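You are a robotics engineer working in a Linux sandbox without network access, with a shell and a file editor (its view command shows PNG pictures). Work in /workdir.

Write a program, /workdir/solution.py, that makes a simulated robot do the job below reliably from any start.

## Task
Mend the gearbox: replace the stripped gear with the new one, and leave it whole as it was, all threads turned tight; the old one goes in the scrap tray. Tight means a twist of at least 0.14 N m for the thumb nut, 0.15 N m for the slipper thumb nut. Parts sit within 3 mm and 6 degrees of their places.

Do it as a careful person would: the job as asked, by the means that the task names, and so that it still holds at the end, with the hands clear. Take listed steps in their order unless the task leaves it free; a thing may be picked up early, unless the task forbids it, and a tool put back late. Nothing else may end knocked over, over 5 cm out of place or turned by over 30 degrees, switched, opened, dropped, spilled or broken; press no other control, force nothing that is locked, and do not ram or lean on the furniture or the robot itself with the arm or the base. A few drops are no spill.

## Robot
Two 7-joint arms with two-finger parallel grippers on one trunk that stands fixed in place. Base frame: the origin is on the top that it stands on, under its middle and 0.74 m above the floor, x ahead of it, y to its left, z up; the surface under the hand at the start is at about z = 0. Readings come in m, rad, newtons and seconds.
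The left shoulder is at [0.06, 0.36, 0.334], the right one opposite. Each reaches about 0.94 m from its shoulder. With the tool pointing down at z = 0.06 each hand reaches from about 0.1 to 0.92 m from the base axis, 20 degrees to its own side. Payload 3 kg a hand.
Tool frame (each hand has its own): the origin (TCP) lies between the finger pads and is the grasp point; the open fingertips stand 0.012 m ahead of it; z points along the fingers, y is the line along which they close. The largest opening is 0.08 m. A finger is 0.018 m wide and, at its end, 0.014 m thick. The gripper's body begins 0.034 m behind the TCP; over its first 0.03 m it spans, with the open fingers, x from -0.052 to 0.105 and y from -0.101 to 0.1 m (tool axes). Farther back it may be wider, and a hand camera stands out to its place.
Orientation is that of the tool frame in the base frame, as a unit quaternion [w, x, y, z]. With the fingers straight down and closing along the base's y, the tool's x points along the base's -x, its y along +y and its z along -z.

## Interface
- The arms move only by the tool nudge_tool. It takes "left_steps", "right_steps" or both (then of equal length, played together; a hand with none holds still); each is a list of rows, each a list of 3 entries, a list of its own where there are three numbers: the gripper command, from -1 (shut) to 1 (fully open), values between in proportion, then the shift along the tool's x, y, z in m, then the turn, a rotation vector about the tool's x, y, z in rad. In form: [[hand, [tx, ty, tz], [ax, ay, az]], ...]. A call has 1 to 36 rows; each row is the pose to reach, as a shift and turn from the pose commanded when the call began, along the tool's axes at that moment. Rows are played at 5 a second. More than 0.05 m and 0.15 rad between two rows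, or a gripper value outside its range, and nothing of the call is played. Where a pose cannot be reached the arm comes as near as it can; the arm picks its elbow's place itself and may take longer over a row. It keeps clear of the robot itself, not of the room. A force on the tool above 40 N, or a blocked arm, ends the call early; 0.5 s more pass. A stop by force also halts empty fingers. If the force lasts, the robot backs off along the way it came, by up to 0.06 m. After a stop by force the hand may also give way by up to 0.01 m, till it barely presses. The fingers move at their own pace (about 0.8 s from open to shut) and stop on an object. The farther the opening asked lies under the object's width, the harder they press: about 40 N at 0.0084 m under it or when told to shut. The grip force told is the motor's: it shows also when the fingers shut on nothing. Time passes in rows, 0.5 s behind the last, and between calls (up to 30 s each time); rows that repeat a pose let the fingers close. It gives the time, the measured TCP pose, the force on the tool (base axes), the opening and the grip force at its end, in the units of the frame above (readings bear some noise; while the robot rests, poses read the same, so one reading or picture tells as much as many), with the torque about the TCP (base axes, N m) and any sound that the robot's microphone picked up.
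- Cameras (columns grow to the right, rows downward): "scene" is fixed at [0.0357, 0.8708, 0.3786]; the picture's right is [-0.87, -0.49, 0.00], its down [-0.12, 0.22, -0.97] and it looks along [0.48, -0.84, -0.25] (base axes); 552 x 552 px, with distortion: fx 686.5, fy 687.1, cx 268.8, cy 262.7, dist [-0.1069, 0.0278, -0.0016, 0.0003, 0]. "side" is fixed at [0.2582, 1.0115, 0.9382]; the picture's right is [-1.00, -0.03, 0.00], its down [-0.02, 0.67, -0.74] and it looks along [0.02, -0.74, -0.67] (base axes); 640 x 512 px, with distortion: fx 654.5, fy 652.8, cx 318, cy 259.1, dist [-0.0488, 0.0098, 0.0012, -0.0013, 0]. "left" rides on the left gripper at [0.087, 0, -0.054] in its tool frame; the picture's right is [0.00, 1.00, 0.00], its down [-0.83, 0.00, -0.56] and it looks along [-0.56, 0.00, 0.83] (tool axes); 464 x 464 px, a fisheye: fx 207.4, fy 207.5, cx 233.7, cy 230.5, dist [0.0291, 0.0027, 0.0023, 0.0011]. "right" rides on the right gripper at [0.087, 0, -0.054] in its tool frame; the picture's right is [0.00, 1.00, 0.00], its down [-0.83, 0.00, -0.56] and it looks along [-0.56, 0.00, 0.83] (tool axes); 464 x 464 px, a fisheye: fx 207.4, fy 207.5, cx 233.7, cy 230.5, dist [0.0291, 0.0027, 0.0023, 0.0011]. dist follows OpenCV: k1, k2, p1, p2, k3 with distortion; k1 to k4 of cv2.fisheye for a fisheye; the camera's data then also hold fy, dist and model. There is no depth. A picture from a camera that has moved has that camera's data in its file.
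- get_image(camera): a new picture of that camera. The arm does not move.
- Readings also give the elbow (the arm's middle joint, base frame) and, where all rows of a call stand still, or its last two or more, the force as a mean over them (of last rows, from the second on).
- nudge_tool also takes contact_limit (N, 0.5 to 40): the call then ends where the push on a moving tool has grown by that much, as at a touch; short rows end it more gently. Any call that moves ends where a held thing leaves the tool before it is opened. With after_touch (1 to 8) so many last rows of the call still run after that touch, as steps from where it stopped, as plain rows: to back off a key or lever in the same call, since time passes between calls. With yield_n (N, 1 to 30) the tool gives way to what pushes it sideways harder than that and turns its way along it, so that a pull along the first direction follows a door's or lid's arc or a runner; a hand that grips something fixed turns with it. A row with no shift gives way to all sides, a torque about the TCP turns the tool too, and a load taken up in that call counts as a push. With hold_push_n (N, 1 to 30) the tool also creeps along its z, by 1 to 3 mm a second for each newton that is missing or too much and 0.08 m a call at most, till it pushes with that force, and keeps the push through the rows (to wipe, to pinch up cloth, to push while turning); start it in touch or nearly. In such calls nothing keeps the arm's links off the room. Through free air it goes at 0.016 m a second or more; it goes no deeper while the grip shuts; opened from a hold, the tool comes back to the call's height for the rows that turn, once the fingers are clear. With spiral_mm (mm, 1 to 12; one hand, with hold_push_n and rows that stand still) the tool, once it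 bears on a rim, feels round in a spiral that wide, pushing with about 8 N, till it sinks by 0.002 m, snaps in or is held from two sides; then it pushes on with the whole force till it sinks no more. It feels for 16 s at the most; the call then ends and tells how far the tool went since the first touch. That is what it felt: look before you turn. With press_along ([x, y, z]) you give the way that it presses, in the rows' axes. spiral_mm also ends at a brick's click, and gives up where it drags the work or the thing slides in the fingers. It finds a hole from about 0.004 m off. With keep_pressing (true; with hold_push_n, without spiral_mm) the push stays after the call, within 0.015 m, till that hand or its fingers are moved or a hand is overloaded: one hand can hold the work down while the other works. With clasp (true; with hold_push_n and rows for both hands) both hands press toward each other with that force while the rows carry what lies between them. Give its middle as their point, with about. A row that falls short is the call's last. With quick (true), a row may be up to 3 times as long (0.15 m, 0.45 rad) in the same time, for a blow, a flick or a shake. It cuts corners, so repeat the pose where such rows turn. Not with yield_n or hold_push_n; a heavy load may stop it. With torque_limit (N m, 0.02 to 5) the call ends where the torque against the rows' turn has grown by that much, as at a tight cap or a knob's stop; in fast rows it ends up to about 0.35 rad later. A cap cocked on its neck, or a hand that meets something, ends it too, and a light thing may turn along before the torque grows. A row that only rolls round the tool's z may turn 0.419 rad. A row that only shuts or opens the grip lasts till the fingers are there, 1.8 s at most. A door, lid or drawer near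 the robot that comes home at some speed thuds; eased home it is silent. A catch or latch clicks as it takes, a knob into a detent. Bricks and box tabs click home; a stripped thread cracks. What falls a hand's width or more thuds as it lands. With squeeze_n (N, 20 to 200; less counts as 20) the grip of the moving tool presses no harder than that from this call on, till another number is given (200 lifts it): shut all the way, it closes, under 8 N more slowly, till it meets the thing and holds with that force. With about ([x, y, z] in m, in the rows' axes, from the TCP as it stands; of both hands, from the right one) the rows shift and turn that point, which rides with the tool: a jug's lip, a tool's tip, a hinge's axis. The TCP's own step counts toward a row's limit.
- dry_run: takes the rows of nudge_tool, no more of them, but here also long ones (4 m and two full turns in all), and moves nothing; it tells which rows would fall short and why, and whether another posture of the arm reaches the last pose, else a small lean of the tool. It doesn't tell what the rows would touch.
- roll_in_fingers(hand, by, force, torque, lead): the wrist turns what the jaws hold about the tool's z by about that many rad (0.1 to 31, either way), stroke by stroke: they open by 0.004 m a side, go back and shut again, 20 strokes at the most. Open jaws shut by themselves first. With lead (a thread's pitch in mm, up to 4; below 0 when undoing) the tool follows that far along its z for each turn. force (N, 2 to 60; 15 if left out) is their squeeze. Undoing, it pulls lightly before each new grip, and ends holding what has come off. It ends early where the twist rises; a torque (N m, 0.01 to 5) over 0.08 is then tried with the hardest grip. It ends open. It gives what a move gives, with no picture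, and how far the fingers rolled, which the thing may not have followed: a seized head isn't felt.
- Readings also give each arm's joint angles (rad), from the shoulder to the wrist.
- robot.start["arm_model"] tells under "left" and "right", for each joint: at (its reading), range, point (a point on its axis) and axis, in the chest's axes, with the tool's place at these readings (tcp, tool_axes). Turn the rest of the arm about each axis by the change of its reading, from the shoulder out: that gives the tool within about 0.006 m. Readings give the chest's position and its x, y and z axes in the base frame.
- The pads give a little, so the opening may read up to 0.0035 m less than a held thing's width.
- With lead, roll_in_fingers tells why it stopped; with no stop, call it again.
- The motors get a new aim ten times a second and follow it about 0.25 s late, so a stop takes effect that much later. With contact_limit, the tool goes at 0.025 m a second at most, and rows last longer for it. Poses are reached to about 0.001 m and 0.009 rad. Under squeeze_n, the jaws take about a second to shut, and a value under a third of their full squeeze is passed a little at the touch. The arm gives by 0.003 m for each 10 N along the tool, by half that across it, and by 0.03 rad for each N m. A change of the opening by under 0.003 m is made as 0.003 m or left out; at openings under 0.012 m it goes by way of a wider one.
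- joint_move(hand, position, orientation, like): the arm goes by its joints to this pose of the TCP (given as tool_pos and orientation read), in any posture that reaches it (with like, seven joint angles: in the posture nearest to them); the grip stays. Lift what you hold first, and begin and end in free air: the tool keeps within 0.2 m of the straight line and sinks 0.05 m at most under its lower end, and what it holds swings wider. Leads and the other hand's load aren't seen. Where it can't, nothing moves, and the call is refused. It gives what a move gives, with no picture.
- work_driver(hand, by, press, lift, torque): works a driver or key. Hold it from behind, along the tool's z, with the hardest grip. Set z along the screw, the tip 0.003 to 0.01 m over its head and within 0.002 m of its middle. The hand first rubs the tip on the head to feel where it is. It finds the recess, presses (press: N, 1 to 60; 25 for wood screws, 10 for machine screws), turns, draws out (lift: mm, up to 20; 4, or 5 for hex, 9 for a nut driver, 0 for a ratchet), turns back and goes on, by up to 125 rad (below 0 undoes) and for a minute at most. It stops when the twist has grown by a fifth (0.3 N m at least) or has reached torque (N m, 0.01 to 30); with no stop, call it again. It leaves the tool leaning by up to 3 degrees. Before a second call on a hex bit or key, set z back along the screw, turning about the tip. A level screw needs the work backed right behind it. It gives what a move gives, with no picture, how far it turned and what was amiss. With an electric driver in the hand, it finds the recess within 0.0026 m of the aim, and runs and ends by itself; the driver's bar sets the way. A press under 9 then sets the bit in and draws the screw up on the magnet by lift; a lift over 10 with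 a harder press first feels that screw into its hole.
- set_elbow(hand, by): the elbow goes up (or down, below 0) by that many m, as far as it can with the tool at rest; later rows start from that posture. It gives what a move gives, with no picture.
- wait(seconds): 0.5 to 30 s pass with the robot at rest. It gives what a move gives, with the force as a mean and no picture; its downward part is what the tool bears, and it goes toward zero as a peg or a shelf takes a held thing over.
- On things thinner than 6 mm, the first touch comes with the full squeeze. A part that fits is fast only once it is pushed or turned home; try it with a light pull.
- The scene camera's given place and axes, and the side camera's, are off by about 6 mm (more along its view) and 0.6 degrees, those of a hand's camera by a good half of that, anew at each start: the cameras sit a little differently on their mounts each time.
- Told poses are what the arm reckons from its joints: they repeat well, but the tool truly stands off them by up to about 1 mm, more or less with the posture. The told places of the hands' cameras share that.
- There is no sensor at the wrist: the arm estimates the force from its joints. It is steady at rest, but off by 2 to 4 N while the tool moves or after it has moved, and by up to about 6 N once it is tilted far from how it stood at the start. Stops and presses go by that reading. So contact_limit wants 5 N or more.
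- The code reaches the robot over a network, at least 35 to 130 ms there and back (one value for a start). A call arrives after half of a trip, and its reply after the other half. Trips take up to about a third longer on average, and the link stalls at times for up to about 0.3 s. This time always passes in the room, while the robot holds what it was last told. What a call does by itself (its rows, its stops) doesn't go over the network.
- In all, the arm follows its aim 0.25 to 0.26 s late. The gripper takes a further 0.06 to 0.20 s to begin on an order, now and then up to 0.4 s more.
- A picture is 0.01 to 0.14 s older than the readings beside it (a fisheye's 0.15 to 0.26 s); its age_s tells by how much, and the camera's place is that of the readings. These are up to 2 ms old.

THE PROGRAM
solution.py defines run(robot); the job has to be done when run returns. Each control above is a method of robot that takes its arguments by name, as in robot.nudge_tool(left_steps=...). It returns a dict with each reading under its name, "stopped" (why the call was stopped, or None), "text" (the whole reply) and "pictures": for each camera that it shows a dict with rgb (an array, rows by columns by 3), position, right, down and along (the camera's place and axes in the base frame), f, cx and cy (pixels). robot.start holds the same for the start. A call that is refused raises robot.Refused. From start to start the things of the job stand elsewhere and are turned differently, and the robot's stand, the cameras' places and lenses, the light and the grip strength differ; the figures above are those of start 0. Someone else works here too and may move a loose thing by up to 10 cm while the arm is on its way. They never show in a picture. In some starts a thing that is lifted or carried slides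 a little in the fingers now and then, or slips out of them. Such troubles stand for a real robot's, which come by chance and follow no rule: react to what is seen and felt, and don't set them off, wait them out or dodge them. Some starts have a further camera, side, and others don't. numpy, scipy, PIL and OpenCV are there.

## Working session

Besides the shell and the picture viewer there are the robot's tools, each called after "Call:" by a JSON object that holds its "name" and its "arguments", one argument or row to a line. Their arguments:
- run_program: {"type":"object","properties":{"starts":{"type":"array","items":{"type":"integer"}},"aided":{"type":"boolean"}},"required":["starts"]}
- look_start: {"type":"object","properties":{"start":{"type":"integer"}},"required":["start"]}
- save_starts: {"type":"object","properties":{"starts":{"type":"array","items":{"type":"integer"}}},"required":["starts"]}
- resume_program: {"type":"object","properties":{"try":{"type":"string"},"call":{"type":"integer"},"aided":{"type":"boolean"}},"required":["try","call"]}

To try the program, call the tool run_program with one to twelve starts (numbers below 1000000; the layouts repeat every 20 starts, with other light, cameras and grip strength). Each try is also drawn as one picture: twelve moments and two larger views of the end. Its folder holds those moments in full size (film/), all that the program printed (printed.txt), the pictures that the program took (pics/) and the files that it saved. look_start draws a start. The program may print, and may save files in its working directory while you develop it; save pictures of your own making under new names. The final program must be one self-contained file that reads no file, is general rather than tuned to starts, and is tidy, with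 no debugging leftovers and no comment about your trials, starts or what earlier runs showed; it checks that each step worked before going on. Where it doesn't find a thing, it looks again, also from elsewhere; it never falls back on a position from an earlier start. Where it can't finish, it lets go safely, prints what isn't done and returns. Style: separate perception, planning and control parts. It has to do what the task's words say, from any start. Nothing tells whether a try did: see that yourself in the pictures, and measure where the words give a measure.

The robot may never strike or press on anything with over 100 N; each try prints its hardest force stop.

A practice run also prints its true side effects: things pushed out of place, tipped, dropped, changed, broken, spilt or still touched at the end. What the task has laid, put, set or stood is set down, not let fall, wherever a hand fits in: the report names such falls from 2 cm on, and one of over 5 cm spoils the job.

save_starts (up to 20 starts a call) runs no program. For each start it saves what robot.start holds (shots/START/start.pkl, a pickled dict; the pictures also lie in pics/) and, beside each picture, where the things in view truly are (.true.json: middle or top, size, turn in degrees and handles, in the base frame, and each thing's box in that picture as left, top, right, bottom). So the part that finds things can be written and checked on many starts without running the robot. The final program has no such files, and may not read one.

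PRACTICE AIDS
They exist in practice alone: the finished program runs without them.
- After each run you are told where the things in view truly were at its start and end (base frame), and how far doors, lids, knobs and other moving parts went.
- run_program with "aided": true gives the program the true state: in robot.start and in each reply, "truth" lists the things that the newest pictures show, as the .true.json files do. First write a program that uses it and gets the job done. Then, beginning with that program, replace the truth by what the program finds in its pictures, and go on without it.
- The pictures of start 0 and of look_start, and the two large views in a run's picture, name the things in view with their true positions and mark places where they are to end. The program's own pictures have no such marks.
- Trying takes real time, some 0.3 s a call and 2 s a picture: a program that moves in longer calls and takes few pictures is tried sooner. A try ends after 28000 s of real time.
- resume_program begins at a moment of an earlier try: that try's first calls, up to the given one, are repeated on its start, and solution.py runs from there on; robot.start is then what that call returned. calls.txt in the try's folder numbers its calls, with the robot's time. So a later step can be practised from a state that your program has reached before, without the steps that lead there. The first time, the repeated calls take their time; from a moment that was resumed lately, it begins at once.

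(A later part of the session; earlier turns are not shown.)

View /tmp/sheets/a209.png

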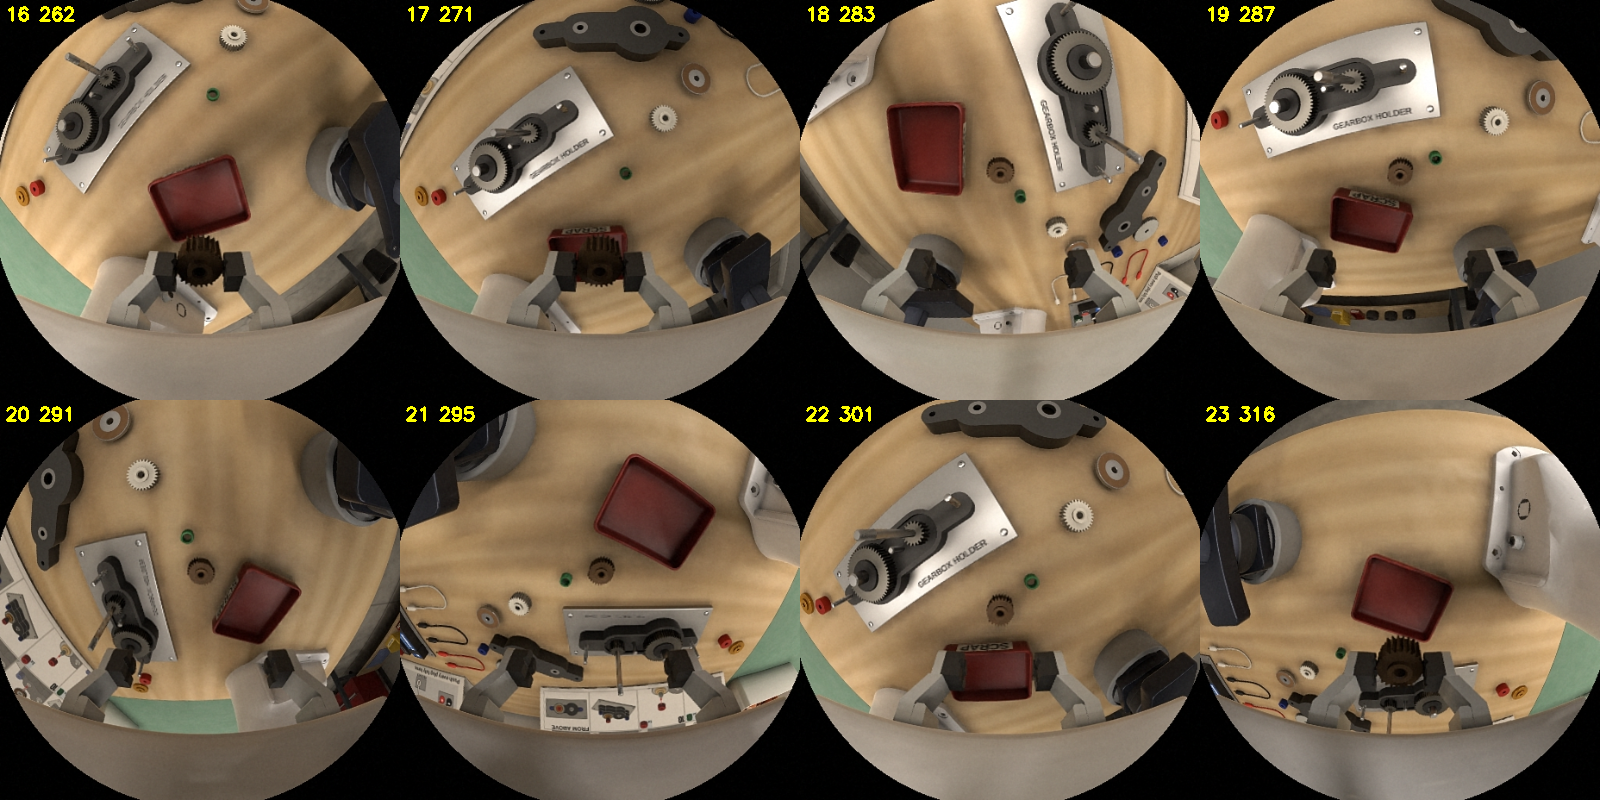

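View /tmp/sheets/b209.png

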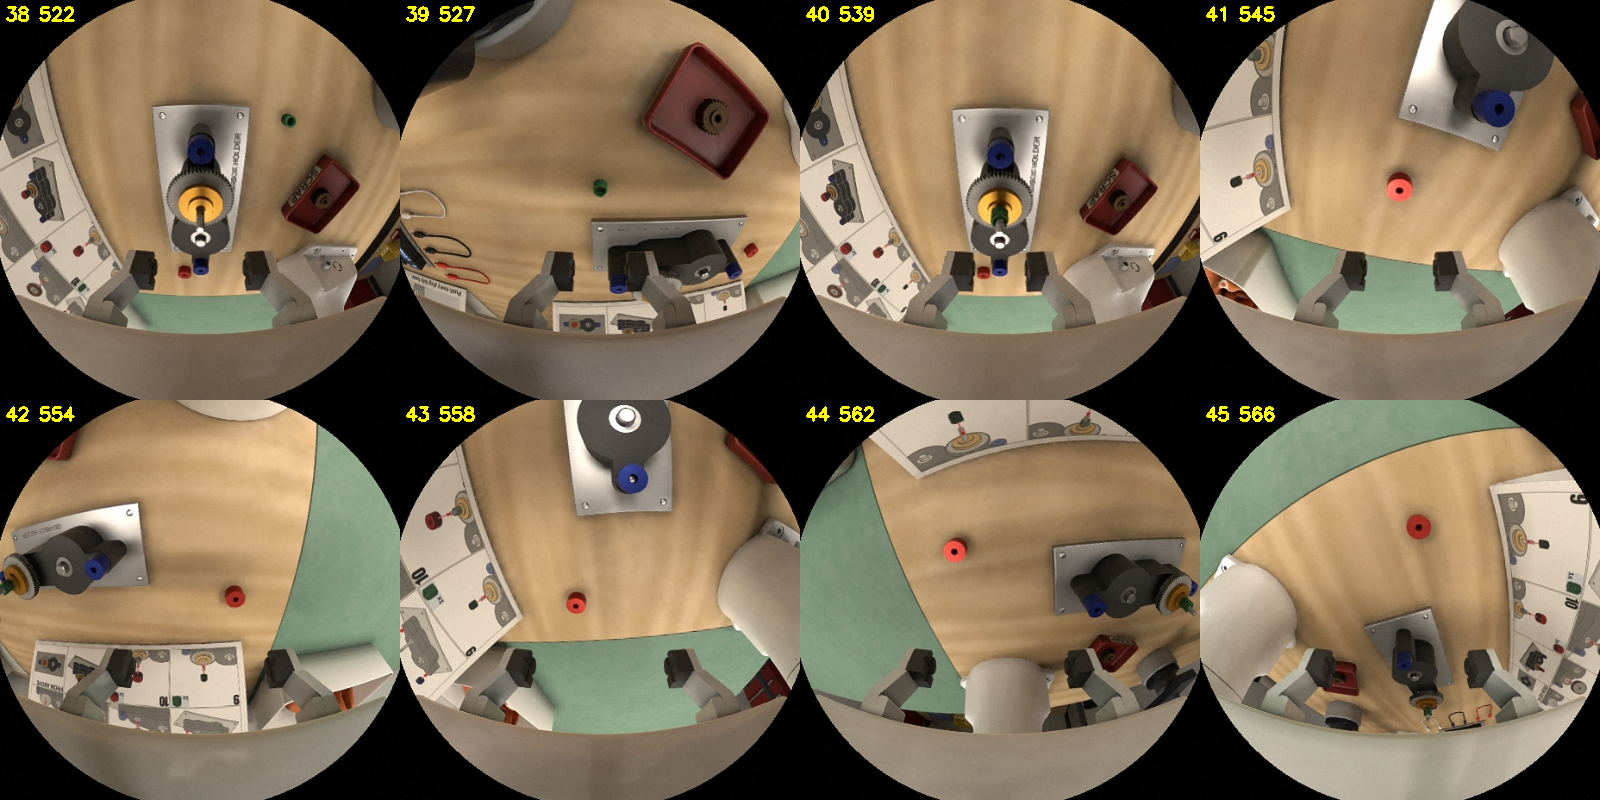

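View /tmp/sheets/a211.png

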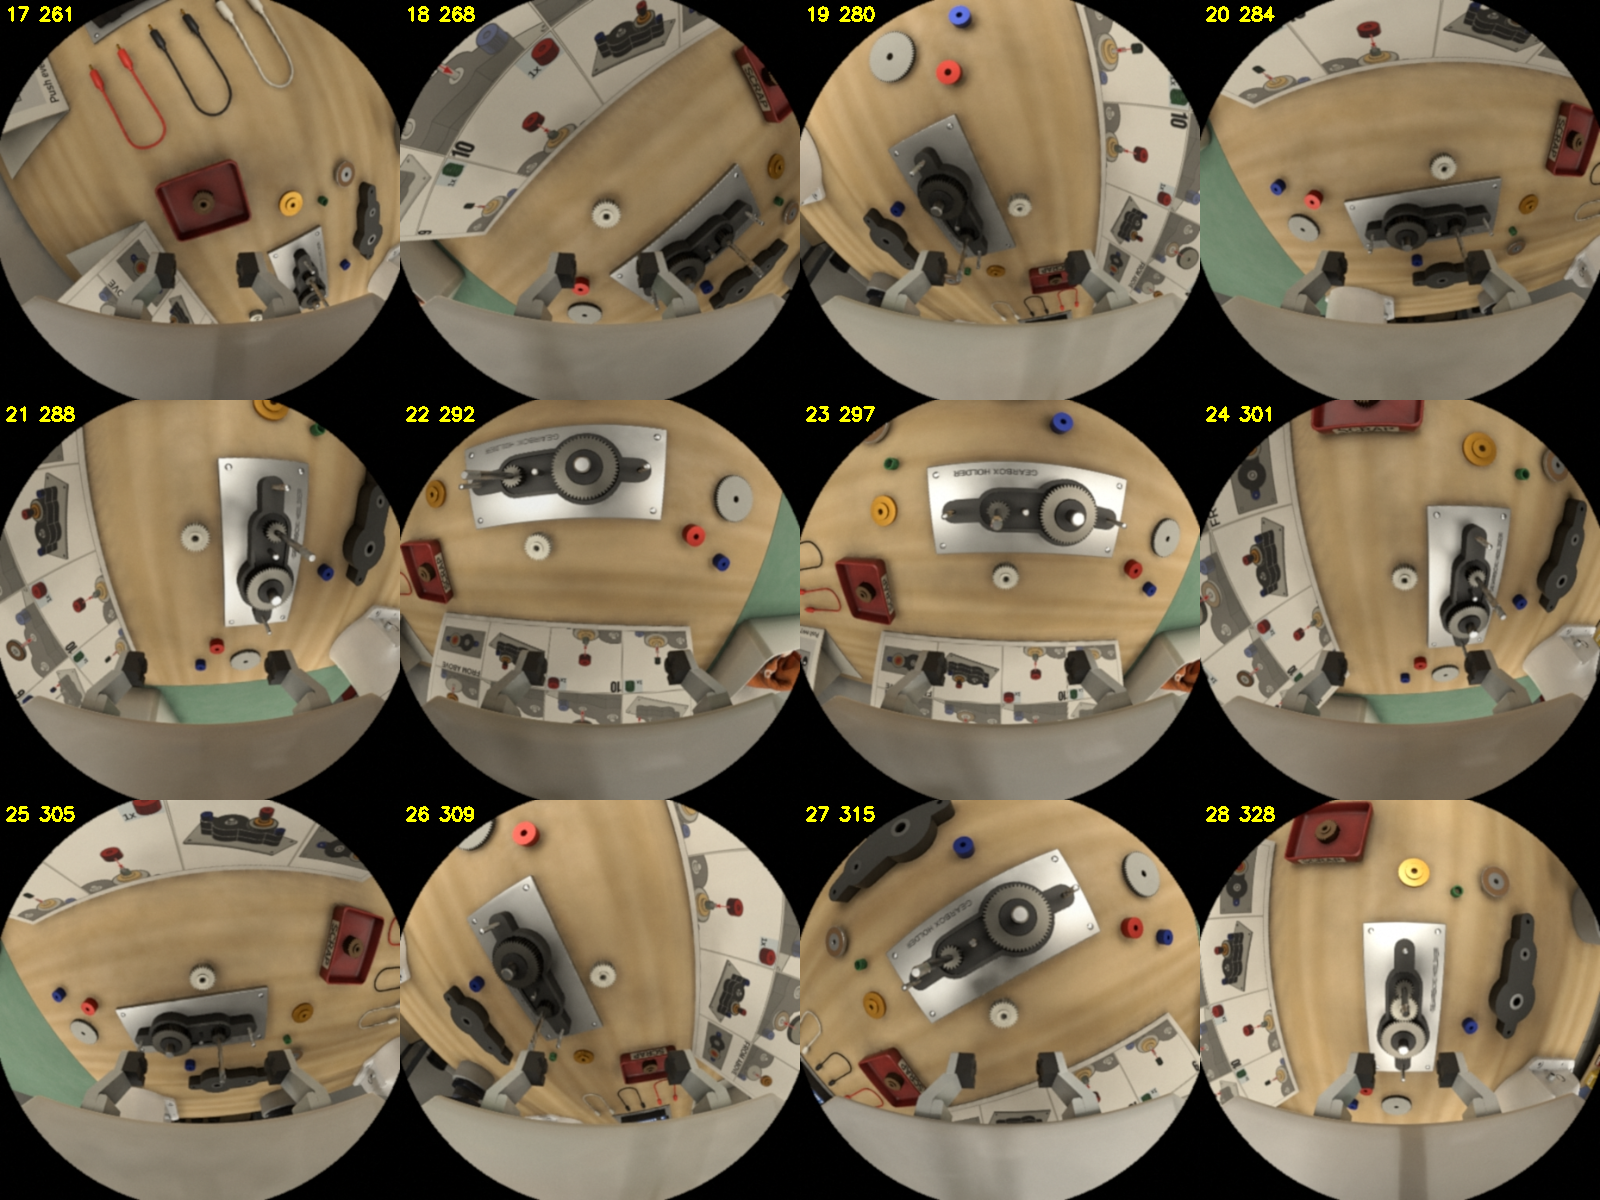

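View /tmp/sheets/b211.png

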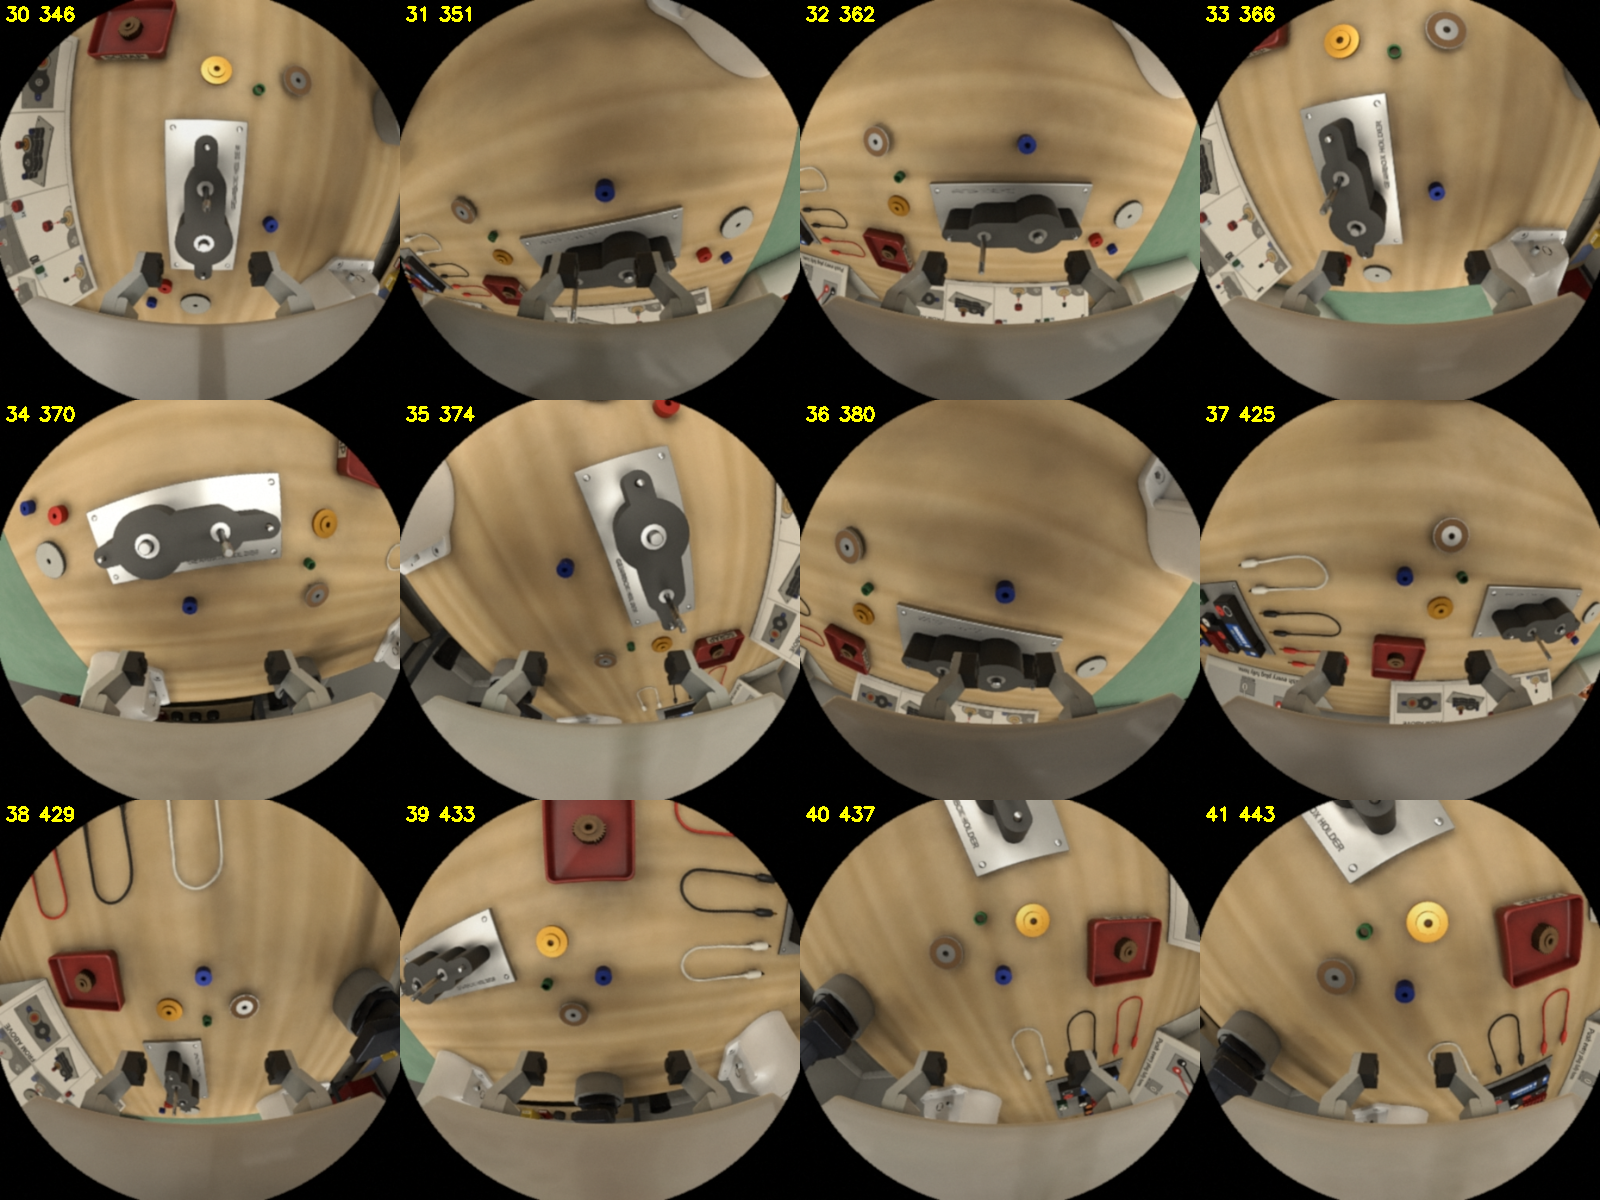

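```bash
cd /workdir && ls dev && cat src/b_percept.py
```

```text
base.py
camutil.py
ch1.py
ch2.py
col1.py
drops.py
e1.py
e10.py
e2.py
e3.py
e4.py
e5.py
e6.py
e7.py
e8.py
e9.py
ed.py
fk.py
lint.py
p1.py
p2.py
p3.py
p4.py
p5.py
p6.py
p7.py
p8.py
p9.py
probe.sh
rec.py
sum.py
t1.py
t10.py
t11.py
t12.py
t13.py
t14.py
t15.py
t16.py
t17.py
t18.py
t19.py
t2.py
t20.py
t21.py
t22.py
t23.py
t23b.py
t24.py
t25.py
t26.py
t3.py
t4.py
t5.py
t6.py
t7.py
t8.py
t9.py
t_common.py
t_drop.py
tidy1.py
tidy2.py
v1.py
wrap.py
# ======================================================================================
# Perception
# ======================================================================================

# Paints as ranges of log(red / green), log(blue / green) and log(brightness / the table's).
PAINTS = {
    "red": ((0.42, 3.0), (-0.52, 0.25), (-3.0, 1.0)),
    "blue": ((-0.6, 0.2), (0.24, 3.0), (-3.0, 1.0)),
    "green": ((-2.0, -0.03), (-0.9, -0.14), (-3.0, -0.1)),
    "orange": ((0.08, 0.62), (-2.5, -0.55), (-2.0, 1.0)),
    "brown": ((0.235, 0.48), (-0.42, -0.15), (-2.4, 0.3)),
    "white": ((-0.06, 0.07), (-0.14, 0.06), (-0.25, 1.5)),
    "grey": ((-0.08, 0.07), (-0.13, 0.10), (-0.6, 1.5)),
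    "shade": ((-0.08, 0.14), (-0.22, 0.10), (-2.6, 0.8)),
    "black": ((-0.10, 0.09), (-0.15, 0.12), (-3.0, 0.35)),
    "mat": ((-0.45, -0.1), (-0.25, 0.05), (-0.7, 0.8)),
    "hole": ((-1.0, 1.0), (-1.0, 1.0), (-4.0, -0.7)),
}
PAINT_BLUR = np.array([0.05, 0.08, 0.25])
BODY_ROW = 340          # the gripper's body shows below this row
FIELD_RADIUS = 228      # of the fisheye's picture circle


def log_colour(rgb):
    """Two chroma values and the brightness of each pixel."""
    level = np.log(rgb + 6.0)
    brightness = np.log(rgb.mean(axis=-1) + 6.0)
    return np.stack([level[..., 0] - level[..., 1], level[..., 2] - level[..., 1], brightness], axis=-1)


class Camera:
    """The hand camera: its white balance, the table's colour, and how it really sits on its mount."""

    def __init__(self, picture):
        rgb = picture["rgb"].astype(np.float32)
        body = np.median(rgb[405:440, 150:310].reshape(-1, 3), axis=0)      # the gripper is grey
        self.gain = (body.mean() / body).astype(np.float32)
        colours = log_colour(cv2.GaussianBlur(rgb, (0, 0), 1.5) * self.gain)[60:270, 100:360].reshape(-1, 3)
        tinted = colours[colours[:, 0] - colours[:, 1] > 0.2]
        self.table = np.median(tinted if len(tinted) else colours, axis=0)[:2]
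        self.mount = np.zeros(6)        # shift and turn, in the camera's axes


class View:
    """One fisheye picture with its geometry and its paints."""

    def __init__(self, picture, camera, tool, opening):
        self.camera, self.tool = camera, tool
        self.told_position = np.array(picture["position"], float)
        self.told_axes = np.array([picture["right"], picture["down"], picture["along"]], float)
        self.focal = np.array([picture["f"], picture["fy"]])
        self.centre = np.array([picture["cx"], picture["cy"]])
        self.lens = np.array(picture["dist"], float)
        self.rgb = cv2.GaussianBlur(picture["rgb"].astype(np.float32), (0, 0), 0.8) * camera.gain
        self.colour = log_colour(self.rgb)
        rows, columns = np.indices(self.colour.shape[:2])
        self.in_field = np.hypot(columns - self.centre[0], rows - self.centre[1]) < FIELD_RADIUS
        self.blind = ~self.in_field | (rows > BODY_ROW) | self.silhouette(tool, finger_prisms(opening), grow=3)
        self.colour[..., 2] -= self._table_light()
        self.matches = {}

    def _table_light(self):
        """The brightness that the table has, or would have, at each pixel."""
        wood = (np.linalg.norm(self.colour[..., :2] - self.camera.table, axis=-1) < 0.1) & self.in_field
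        level = cv2.GaussianBlur(self.colour[..., 2], (0, 0), 1.0)
        wood = ndimage.binary_erosion(wood, iterations=2)
        usual = np.median(level[wood] if wood.sum() > 500 else level[self.in_field])
        light = cv2.morphologyEx(np.where(wood, level, 0), cv2.MORPH_CLOSE, np.ones((45, 45), np.uint8))
        known = (light > 0).astype(np.float32)
        return (cv2.GaussianBlur(light, (0, 0), 8) + 0.02 * usual) / (cv2.GaussianBlur(known, (0, 0), 8) + 0.02)

    @property
    def position(self):
        return self.told_position + self.camera.mount[:3] @ self.told_axes

    @property
    def axes(self):
        return Rotation.from_rotvec(self.camera.mount[3:]).as_matrix() @ self.told_axes

    def project(self, points):
        local = (points - self.position) @ self.axes.T
        across = np.maximum(np.linalg.norm(local[..., :2], axis=-1), 1e-9)
        angle = np.minimum(np.arctan2(across, local[..., 2]), 1.6)
        return self.centre + self.focal * local[..., :2] * (self._bend(angle) / across)[..., None]

    def rays(self, pixels):
        flat = (pixels - self.centre) / self.focal
        bent = np.maximum(np.linalg.norm(flat, axis=-1), 1e-9)
        angle = bent
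        for _ in range(5):
            angle = angle * bent / self._bend(angle)
        local = np.concatenate([flat * (np.sin(angle) / bent)[..., None], np.cos(angle)[..., None]], axis=-1)
        return local @ self.axes

    def _bend(self, angle):
        return angle * (1 + sum(k * angle ** (2 * i + 2) for i, k in enumerate(self.lens)))

    def match(self, paint):
        """How well each pixel shows this paint, from 0 to 1."""
        if paint not in self.matches:
            if paint == "table":
                u, v = self.camera.table
                ranges = np.array([(u - 0.045, u + 0.06), (v - 0.11, v + 0.07), (-0.3, 0.5)])
            else:
                ranges = np.array(PAINTS[paint])
            outside = (self.colour - np.clip(self.colour, ranges[:, 0], ranges[:, 1])) / PAINT_BLUR
            self.matches[paint] = np.exp(-2 * (outside ** 2).sum(axis=-1)).astype(np.float32)
        return self.matches[paint]

    def widened(self, paint):
        return cv2.dilate(self.match(paint), cv2.getStructuringElement(cv2.MORPH_CROSS, (3, 3)))

    def sample(self, image, points):
        """The image's values where these points (rows by columns by 3) show."""
        pixels = self.project(points).astype(np.float32)
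        return cv2.remap(image.astype(np.float32), pixels[..., 0], pixels[..., 1], cv2.INTER_LINEAR)

    def patch(self, pose, prisms, margin):
        """Rows and columns of the pixels round a thing."""
        corners = [pose.at(x, y, z).position for p in prisms for z in (p.low, p.high)
                   for x in (p.core[0] - p.radius - margin, p.core[2] + p.radius + margin)
                   for y in np.linspace(p.core[1] - p.radius - margin, p.core[3] + p.radius + margin, 4)]
        hull = cv2.convexHull(self.project(np.array(corners)).round().astype(np.int32))
        inside = cv2.fillConvexPoly(np.zeros(self.in_field.shape, np.uint8), hull, 1)
        return np.nonzero(inside.astype(bool) & self.in_field)

    def silhouette(self, pose, prisms, grow=0):
        rows, columns = self.patch(pose, prisms, 0.001)
        mask = np.zeros(self.in_field.shape, bool)
        outline = draw(prisms, pose, self.position, self.rays(np.stack([columns, rows], axis=-1)), 1e-4)[1]
        mask[rows, columns] = outline < 0
        return ndimage.binary_dilation(mask, iterations=grow) if grow else mask

    def explained(self, things, terrain):
        """How well the table, its lasting clutter and these things, each a pose and prisms, account for each pixel."""
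        rays = self.rays(np.moveaxis(np.indices(self.in_field.shape)[::-1], 0, -1))
        ground = self.position + rays * self.position[2] / np.maximum(-rays[..., 2:], 0.05)
        clutter = terrain.clutter[terrain.cells(ground)] * np.maximum(self.match("shade"), self.match("grey"))
        return np.max([self.match("table"), clutter, *(
            self.match(paint) * self.silhouette(pose, [p for p in prisms if paint in paints_of([p])], grow=2)
            for pose, prisms in things for paint in paints_of(p for p in prisms if p.high > p.low) - {"any"})], axis=0)


def draw(prisms, pose, origins, rays, softness):
    """Cast rays at a thing. Gives each surface's share of each ray and the ray's distance to the outline.

    A surface is named by its paint and by whether it is a wall.
    """
    origin, rays = pose.local(origins), rays @ pose.rotation
    eye = origin[..., 2].mean()
    climb = np.where(np.abs(rays[:, 2]) < 1e-6, 1e-6, rays[:, 2])
    level = np.maximum((rays[:, :2] ** 2).sum(axis=-1), 1e-12)
    shares, outline = {}, np.full(len(rays), np.inf)

    def off_core(prism, distance):
        point = origin[..., :2] + distance[:, None] * rays[:, :2]
        return point - np.clip(point, prism.core[:2], prism.core[2:])

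    def paint_over(surface, gap):
        cover = np.clip(0.5 - gap / softness, 0, 1)
        for other in shares:
            shares[other] = shares[other] * (1 - cover)
        shares[surface] = shares.get(surface, 0) + cover

    for _, layer in groupby(sorted(prisms, key=lambda p: -abs((p.low + p.high) / 2 - eye)), lambda p: (p.low, p.high)):
        faces = []
        for prism in layer:
            ends = np.sort([(prism.low - origin[..., 2]) / climb, (prism.high - origin[..., 2]) / climb], axis=0)
            ends = np.clip(ends, 0, 2)
            faces.append((prism.face, np.linalg.norm(off_core(prism, ends[0]), axis=-1) - prism.radius))
            if prism.high > prism.low:
                distance = ends[0]
                for _ in range(3 if any(prism.core) else 1):
                    slope = (off_core(prism, distance) * rays[:, :2]).sum(axis=-1)
                    distance = np.clip(distance - slope / level, *ends)
                gap = np.linalg.norm(off_core(prism, distance), axis=-1) - prism.radius
                paint_over((prism.wall or prism.face, True), gap)
                outline = np.minimum(outline, gap)
        for paint, gap in faces:
            paint_over((paint, False), gap)
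    return shares, outline


@dataclass
class Sighting:
    pose: Pose
    likeness: float     # how well the thing's own pixels show its paints
    apart: float        # how much of the rim round it shows another paint than its own
    on_table: float     # how much of that rim shows the table or other known things
    seen: float         # the share of it that is not hidden
    news: float         # the share of it that known things do not account for

    @property
    def score(self):
        return self.likeness * self.apart


def settle(fits, pose_of, steps):
    """The pose_of(values) that suits the paints in all fits best, searched from zero with these first steps."""
    simplex = np.vstack([np.zeros(len(steps)), np.eye(len(steps))])
    options = {"initial_simplex": simplex, "xatol": 0.05, "fatol": 1.0, "maxfev": 50 * len(steps)}
    best = optimize.minimize(lambda x: -sum(fit.gain(pose_of(x * steps)) for fit in fits), simplex[0],
                             method="Nelder-Mead", options=options)
    return pose_of(best.x * steps)


def scour(fits, pose_of, bounds):
    """The same, searched all over the range within these bounds."""
    best = optimize.differential_evolution(
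        lambda x: -sum(fit.gain(pose_of(x)) for fit in fits), list(zip(-bounds, bounds)),
        x0=0 * bounds, popsize=12, maxiter=20, tol=0.02, polish=False, seed=0)
    return pose_of(best.x)


def polish(misses, pose_of, steps, rounds=8):
    """The pose_of(values), less than a step from zero, with the least misses, and the sum of their squares."""
    best = optimize.least_squares(lambda x: np.concatenate([miss(pose_of(x * steps)) for miss in misses]), 0 * steps,
                                  bounds=(-0.7, 0.7), xtol=0.01, max_nfev=rounds)
    return pose_of(best.x * steps), best.cost


class Fit:
    """Fits a thing's drawn outline and paints to a picture.

    Among other known things, the blurred edge of a paint counts with it, and a wrong paint weighs less.
    """

    def __init__(self, view, kind, pose, hidden, known=None, samples=5000, margin=0.009):
        rows, columns = view.patch(pose, kind.prisms, margin)
        chosen = np.random.default_rng(0).permutation(len(rows))[:samples]
        self.view, self.kind = view, kind
        self.pixels = rows[chosen], columns[chosen]
        self.rays = view.rays(np.stack(self.pixels[::-1], axis=-1))
        self.visible = (1.0 - hidden[self.pixels]) * max(len(rows) / samples, 1.0)
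        self.softness = 2.5 * np.linalg.norm(pose.position - view.position) / view.focal[0]
        match = view.match if known is None else view.widened
        self.match = {paint: match(paint)[self.pixels] for paint in paints_of(kind.prisms) - {"any"}}
        self.own = np.max([self.match[paint] for paint in set(self.match) - {"hole", "shade"}], axis=0)
        table = view.match("table")[self.pixels]
        self.known = table if known is None else known[self.pixels]
        self.match["any"] = np.maximum(self.known - table, 0.5)
        ground = np.maximum(self.known, 0.5 - 0.3 * self.own)
        self.worth = {paint: self.visible * np.maximum(match - ground, -1.0 if known is None else -0.3)
                      for paint, match in self.match.items()}

    def drawn(self, pose):
        return draw(self.kind.prisms, pose, self.view.position, self.rays, self.softness)

    def gain(self, pose):
        """How much better the thing at this pose explains the pixels than its absence does."""
        return sum(share @ self.worth[paint] for (paint, _), share in self.drawn(pose)[0].items())

    def misses(self, poses, hollow=False):
        """A function for how far a pose near these fails to give the picture, with each surface's colour left free.

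        If the thing is hollow, its hole has to be a darker shade of its face.
        """
        covered = np.any([self.view.silhouette(pose, self.kind.prisms, grow=3) for pose in poses], axis=0)
        nearest = ndimage.distance_transform_edt(covered, return_distances=False, return_indices=True)
        behind = self.view.rgb[tuple(nearest[:, self.pixels[0], self.pixels[1]])]
        weight = (self.visible * covered[self.pixels])[:, None]

        def misses(pose):
            shares = self.drawn(pose)[0]
            wanted = weight * (self.view.rgb[self.pixels] - (1 - sum(shares.values()))[:, None] * behind)
            if hollow:
                shares[self.kind.prisms[0].face, False] += 0.3 * shares.pop((self.kind.prisms[-1].face, False))
            shares = weight * np.stack(list(shares.values()), axis=-1)
            colours = np.linalg.solve(shares.T @ shares + 1e-3 * np.eye(shares.shape[1]), shares.T @ wanted)
            return (wanted - shares @ colours).ravel()
        return misses

    def judge(self, pose):
        shares, outline = self.drawn(pose)
        telling = [(paint, share * self.visible) for (paint, _), share in shares.items()
                   if paint not in ("any", "shade")]
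        area = sum(share.sum() for _, share in telling)
        likeness = sum(share @ self.match[paint] for paint, share in telling) / (area + 1e-6)
< truncated lines 343-347 >
...ble > 0) & (outline < 0)
        seen = in_field * inside.sum() / max((outline < 0).sum(), 1)
        news = inside @ (1 - self.known) / max(inside.sum(), 1)
        return Sighting(pose, likeness, 1 - rim @ np.minimum(self.own, 1 - self.known), rim @ self.known, seen, news)


def sight(view, kind, guess, hidden):
    """Look for a thing that rests on a level face within a few millimetres of the guess."""
    def shifted(start):
        return lambda x: Pose(start.position + [x[0], x[1], 0], spin(x[2:].sum()) @ start.rotation)

    steps = np.array([0.003, 0.003, 0.05] if kind.period else [0.003, 0.003])
    pose = guess
    for _ in range(2):
        fit, start = Fit(view, kind, pose, hidden), pose
        pose = settle([fit], shifted(start), steps)
        if np.linalg.norm(pose.position - start.position) < 0.003:
            break
    sighting = fit.judge(pose)
    if sighting.score > 0.6:
        sighting.pose = polish([fit.misses([pose])], shifted(pose), steps)[0]
    return sighting


def ground_grid(x_range, y_range, cell):
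    """The middles of a grid's cells on the table, indexed by x and then by y."""
    x, y = np.meshgrid(np.arange(*x_range, cell), np.arange(*y_range, cell), indexing="ij")
    return np.stack([x, y, np.zeros_like(x)], axis=-1)


def likely_places(views, usable, kind, levels=(0.0,), attitude=np.eye(3), area=WORK_AREA, count=4, least=0.22):
    """The poses, with the foot at one of these levels, at which a thing's plan matches the pictures best.

    For each view, usable holds the weight of each pixel's paint and the mask of those that show the scene.
    """
    cell = 0.002
    half = int(kind.reach / cell) + 5
    plan = ground_grid(*[(-half * cell, (half + 0.5) * cell)] * 2, cell) + UP
    turns = [spin(yaw) @ attitude for yaw in (np.arange(0, kind.period, np.radians(12)) if kind.period else [0.0])]
    names = {p.face for p in kind.prisms} - {"any"}
    downward, templates = np.tile(-UP, (plan.size // 3, 1)), []
    for turn in turns:
        shares, outline = draw(kind.prisms, Pose(np.zeros(3), turn), plan.reshape(-1, 3), downward, cell)
        rim = (outline > 0.002) & (outline < 0.008)
        templates.append({"own": -0.8 * rim / rim.sum(),
                          **{name: shares[name, False] / (outline < 0).sum() for name in names}})
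    scores = []
    for z in levels:
        grid = ground_grid(*area, cell) + (z + 0.7 * kind.height) * UP
        sight_lines = sum(view.sample(mask, grid) for view, (_, mask) in zip(views, usable))
        sight_lines = np.maximum(sight_lines, min(len(views), 2))
        paint = {name: sum(view.sample(view.match(name) * weight * mask, grid)
                           for view, (weight, mask) in zip(views, usable)) / sight_lines for name in names}
        paint["own"] = np.max([paint[name] for name in names - {"hole"}], axis=0)
        scores += [sum(cv2.filter2D(paint[name], -1, weights.reshape(plan.shape[:2]).astype(np.float32))
                       for name, weights in template.items()) for template in templates]
    best = np.max(scores, axis=0)
    peaks = np.argwhere((best == ndimage.maximum_filter(best, 9)) & (best > least))
    places = []
    for peak in sorted(map(tuple, peaks), key=lambda p: -best[p])[:count]:
        level, turn = divmod(np.argmax([score[peak] for score in scores]), len(turns))
        middle = np.array([*grid[peak][:2], levels[level] + kind.height / 2])
        places.append(Pose(middle, turns[turn]).at(z=-kind.height / 2))
    return places


def search(view, kind, hidden, z=0.0):
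    """All likely sightings of a thing in a picture, the best first."""
    found = [sight(view, kind, guess, hidden) for guess in likely_places([view], [(1.0, ~hidden)], kind, [z])]
    return sorted(found, key=lambda s: -s.score)


def shows_hub(views, kind, top):
    """Say whether a thing with the middle of its upper face at this point shows the dark wall of a hub round it."""
    radii = np.arange(0.003, kind.width / 2 - 0.0015, 0.0005)[:, None, None]
    dips = []
    for view in views:
        angles = np.arctan2(*(view.position - top)[1::-1]) + np.linspace(-0.9, 0.9, 13)
        fan = top + radii * np.stack([np.cos(angles), np.sin(angles), 0 * angles], axis=-1)
        light = view.sample(view.colour[..., 2], fan).mean(axis=1)
        dips.append((np.minimum(np.maximum.accumulate(light), np.maximum.accumulate(light[::-1])[::-1]) - light).max())
    return np.median(dips) > 0.025


def fit_freely(views, known, kind, guess, cover):
    """Fit a thing in any attitude near the guess to several pictures. cover(view, z) masks what hides that height."""
    middle = kind.waist
    hidden = [view.blind | cover(view, guess.at(z=middle).position[2] + 0.006) for view in views]

    def fits(pose, samples, margin=0.009):
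        return [Fit(view, kind, pose, *masks, samples, margin) for view, *masks in zip(views, hidden, known)]

    def moves(pose, shift, turn):
        def moved(x):
            return Pose(pose.position + x[:3], pose.rotation).turned(pose.rotation[:, :len(x) - 3] @ x[3:], middle)
        return moved, np.array([shift] * 3 + ([turn / 4, turn, turn / 4] if kind.period else [turn, turn]))

    if kind.period:
        pose = settle(fits(guess, 800), *moves(guess, 0.004, 0.3))
    else:
        pose = scour(fits(guess, 900, 0.018), *moves(guess, 0.018, 1.75))
    pose = settle(fits(pose, 1500), *moves(pose, 0.002, 0.15))
    judged = [fit.judge(pose) for fit in fits(pose, 3000)]
    marks = np.array([(s.likeness, s.apart, s.on_table, s.seen, s.news) for s in judged])
    sighting = Sighting(pose, *marks[:, 3] ** 2 @ marks / max(marks[:, 3] @ marks[:, 3], 1.5))
    if sighting.score > 0.6:
        upright = Pose(pose.at(z=middle).position, spin(pose.yaw)).at(z=-middle)
        on_side = [upright.turned(np.pi / 2 * spin(k * np.pi / 8)[0], middle) for k in range(8)
                   if kind.width < 2 * kind.height]
        misses = [fit.misses([pose, upright, upright.overturned(middle), *on_side], hollow=True)
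                  for fit in fits(pose, 4000)]
        rivals = [pose, upright, *sorted(on_side, key=lambda p: sum(miss(p) @ miss(p) for miss in misses))[:1]]
        rivals += [] if kind.two_sided else [rival.overturned(middle) for rival in rivals]
        polished = [polish(misses, *moves(rival, 0.009, 0.5), rounds=15) for rival in rivals]
        sighting.pose = min(polished, key=lambda p: p[1])[0]
    upturned = sighting.pose.lean > np.pi / 2
    if kind.hub and np.sin(sighting.pose.lean) < 0.4:
        if shows_hub(views, kind, sighting.pose.at(z=0.0 if upturned else kind.height).position) == upturned:
            sighting.pose = sighting.pose.overturned(kind.height / 2)
    elif kind.two_sided and upturned:
        sighting.pose = sighting.pose.overturned(middle)
    return sighting


def locate(views, kind, things, terrain, area, guesses=()):
    """The pose of a thing that may lie in any way, or None. The first of the known things is the gearbox."""
    known = [view.explained(things, terrain) for view in views]
    gearbox, shape = things[0]

    def cover(view, z):
        above = [replace(p, low=max(p.low, min(z, p.high - 1e-4))) for p in shape if p.high > min(z, 0.09)]
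        return view.silhouette(gearbox, above)

    usable = [(1 - explained, ~view.blind) for view, explained in zip(views, known)]
    levels = (0.0, 0.009, 0.02, 0.034, 0.048, 0.062, 0.08)
    for attitude in (np.eye(3), np.diag([-1.0, 1.0, -1.0]))[:1 if kind.two_sided else 2]:
        guesses = [*guesses, *likely_places(views, usable, kind, levels, attitude, area, 3, 0.06)]
    for guess in guesses:
        seen = fit_freely(views, known, kind, guess, cover)
        gap = free_space(seen.pose.position + kind.rims @ seen.pose.rotation.T, things).min()
        if seen.score > 0.62 and seen.apart > 0.85 and seen.seen > 0.6 and seen.news > 0.18 and gap < 0.007:
            sunk = -free_space(seen.pose.position + kind.rims @ seen.pose.rotation.T, [(gearbox, shape[:1])]).min()
            return Pose(seen.pose.position + np.clip(sunk, 0.0, 0.008) * UP, seen.pose.rotation)
    return None


def nut_poses(gearbox):
    """The three nuts of the whole gearbox, each with its kind."""
    return [(SLIPPER_NUT, gearbox.at(y=SHAFT_Y, z=0.090)), (THUMB_NUT, gearbox.at(y=STUD_Y, z=0.048)),
            (THUMB_NUT, gearbox.at(y=-STUD_Y, z=0.048))]


def find_gearbox(views):
    """The gearbox's rough pose from its red nut and two blue ones, or None."""
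    guesses = []
    for view in views:
        blue = likely_places([view], [(1.0, ~view.blind)], THUMB_NUT, [0.048], count=8)
        guesses += [Pose.flat(*(a + b)[:2] / 2, 0, np.arctan2(*(b - a)[:2] * [-1, 1]))
                    for a, b in product([nut.position for nut in blue], repeat=2)
                    if abs(np.linalg.norm(a - b) - 2 * STUD_Y) < 0.015]

    def support(gearbox):
        """The least, over the nuts, of how well their paint shows where they would be."""
        spots = ground_grid(*[(-0.006, 0.007)] * 2, 0.003) + 0.012 * UP
        return min(np.mean([view.sample(view.match(kind.prisms[0].face), pose.position + spots).mean()
                            for view in views]) for kind, pose in nut_poses(gearbox))

    best = max(guesses, key=support, default=None)
    return best if best is not None and support(best) > 0.3 else None


def calibrate(camera, views, gearbox):
    """Find the gearbox's exact pose and the camera's seat on its mount from views all round the nuts."""
    def placed(values):
        camera.mount = values[3:]
        return Pose.flat(*(gearbox.position[:2] + values[:2]), 0, gearbox.yaw + values[2])

    def misses(values):
        nuts = nut_poses(placed(values))
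        pixels = [view.project(nuts[index][1].at(z=0.007).position) - pixel for view, index, pixel in marks]
        return np.concatenate([np.ravel(pixels) / 0.3, values[3:6] / 0.003, values[6:] / 0.005])

    values = np.r_[np.zeros(3), camera.mount]
    for _ in range(2):
        marks = []
        for view in views:
            for index, (kind, pose) in enumerate(nut_poses(placed(values))):
                seen = sight(view, kind, pose, view.blind)
                if seen.likeness > 0.75 and seen.apart > 0.95 and seen.seen > 0.95:
                    marks.append((view, index, view.project(seen.pose.at(z=0.007).position)))
        if len(marks) < 8 or len({index for _, index, _ in marks}) < 3:
            return None
        values = optimize.least_squares(misses, values, loss="soft_l1", x_scale=0.001).x
    return placed(values)


class Terrain:
    """How high things stand on the table: a fixed layer for the big things and a mask of loose, low ones."""
    CELL = 0.004
    LOW = 0.024
    LEVELS = np.array([0.0, 0.008, 0.025, 0.036, 0.05, 0.064, 0.08, 0.105, 0.13, 0.16, 0.2])

    def __init__(self, views, gearbox):
        self.grid = ground_grid(*WORK_AREA, self.CELL)
        votes = weights = 0
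        for view in views:
            steepness = view.position[2] / np.linalg.norm(self.grid - view.position, axis=-1)
            weight = view.sample(~(view.blind | view.silhouette(gearbox, ENVELOPE, grow=2)), self.grid) * steepness ** 8
            votes, weights = votes + weight * view.sample(view.match("table"), self.grid), weights + weight
        self.holder = self.plan(gearbox, ENVELOPE)
        self.loose = (votes <= 0.5 * weights) & (self.holder == 0)
        bulky = ndimage.binary_opening(self.loose & (self.plan(gearbox, ENVELOPE, 0.012) == 0), np.ones((7, 7)))
        hull = self._hull(views, gearbox) * ndimage.binary_dilation(bulky, iterations=2) * self.loose
        self.fixed = np.maximum(self.holder, np.where(hull > 0.04, hull, 0))
        self.clutter = ndimage.binary_dilation(ndimage.binary_opening(bulky, np.ones((12, 12))))

    def _hull(self, views, gearbox):
        """The greatest height over each cell through which no picture shows the table or something flat."""
        through = [((np.max([view.match(p) for p in ("table", "mat", "red")], axis=0) > 0.5)
                    | view.silhouette(gearbox, ENVELOPE[:1])) & ~view.blind for view in views]
        through = [ndimage.binary_opening(mask, iterations=2) for mask in through]
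        hull = np.zeros(self.grid.shape[:2])
        for level, above in zip(self.LEVELS[2:], [*self.LEVELS[3:], 0.3]):
            clear = [view.sample(mask, self.grid + level * UP) > 0.5 for view, mask in zip(views, through)]
            hull[~np.any(clear, axis=0)] = above - 0.001
        return hull

    def plan(self, pose, prisms, margin=0.0):
        """The heights of a thing over the cells."""
        points = pose.local(self.grid)
        return np.max([(p.level_distance(points) < margin) * p.high for p in prisms], axis=0)

    def cells(self, points):
        index = np.round((points[..., :2] - self.grid[0, 0, :2]) / self.CELL).astype(int)
        return tuple(np.clip(index[..., k], 0, self.grid.shape[k] - 1) for k in range(2))

    def mark(self, kind, pose, there):
        """Note that a known low thing stands here, or has gone."""
        around = self.plan(pose, kind.prisms, 0.009) > 0
        self.fixed[around] = self.holder[around]
        self.loose[self.plan(pose, kind.prisms, 0.001 if there else 0.007) > 0] = there

    def update(self, view, hidden):
        """Take in what a new picture shows of the loose things under the camera."""
        upward = (view.position - self.grid) / view.position[2]
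        usable = (np.linalg.norm(upward[..., :2], axis=-1) < 0.9) & (view.sample(hidden, self.grid) < 0.1)
        usable &= view.sample(view.in_field, self.grid) > 0.9
        table = view.sample(view.match("table"), self.grid) > 0.4
        heights = np.maximum(self.fixed, self.loose * self.LOW)
        behind = np.any([heights[self.cells(self.grid + z * upward)] > z for z in np.arange(0, 0.11, 0.006)], axis=0)
        self.loose = (self.loose | (usable & ~behind)) & ~(usable & table)

    def clearance(self, without=None, kept=None):
        """A function that gives the level distance from points to what stands higher than they do."""
        loose = self.loose if without is None else self.loose & (without == 0)
        return self._distance_to(np.maximum(self.fixed, (loose if kept is None else loose | kept) * self.LOW))

    def surroundings(self):
        """The same for the big things other than the gearbox and the robot, which keeps clear of itself."""
        return self._distance_to(self.fixed * (self.holder == 0) * (self.grid[..., 0] > ROBOT_FRONT))

    def _distance_to(self, heights):
        fields = np.array([ndimage.distance_transform_edt(low) - ndimage.distance_transform_edt(~low)
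                           for low in (heights <= level for level in self.LEVELS)]) * self.CELL - self.CELL / 2

        def distance(points):
            level = np.clip(np.searchsorted(self.LEVELS, points[..., 2] - 0.003) - 1, 0, None)
            return fields[(level, *self.cells(points))]
        return distance
```

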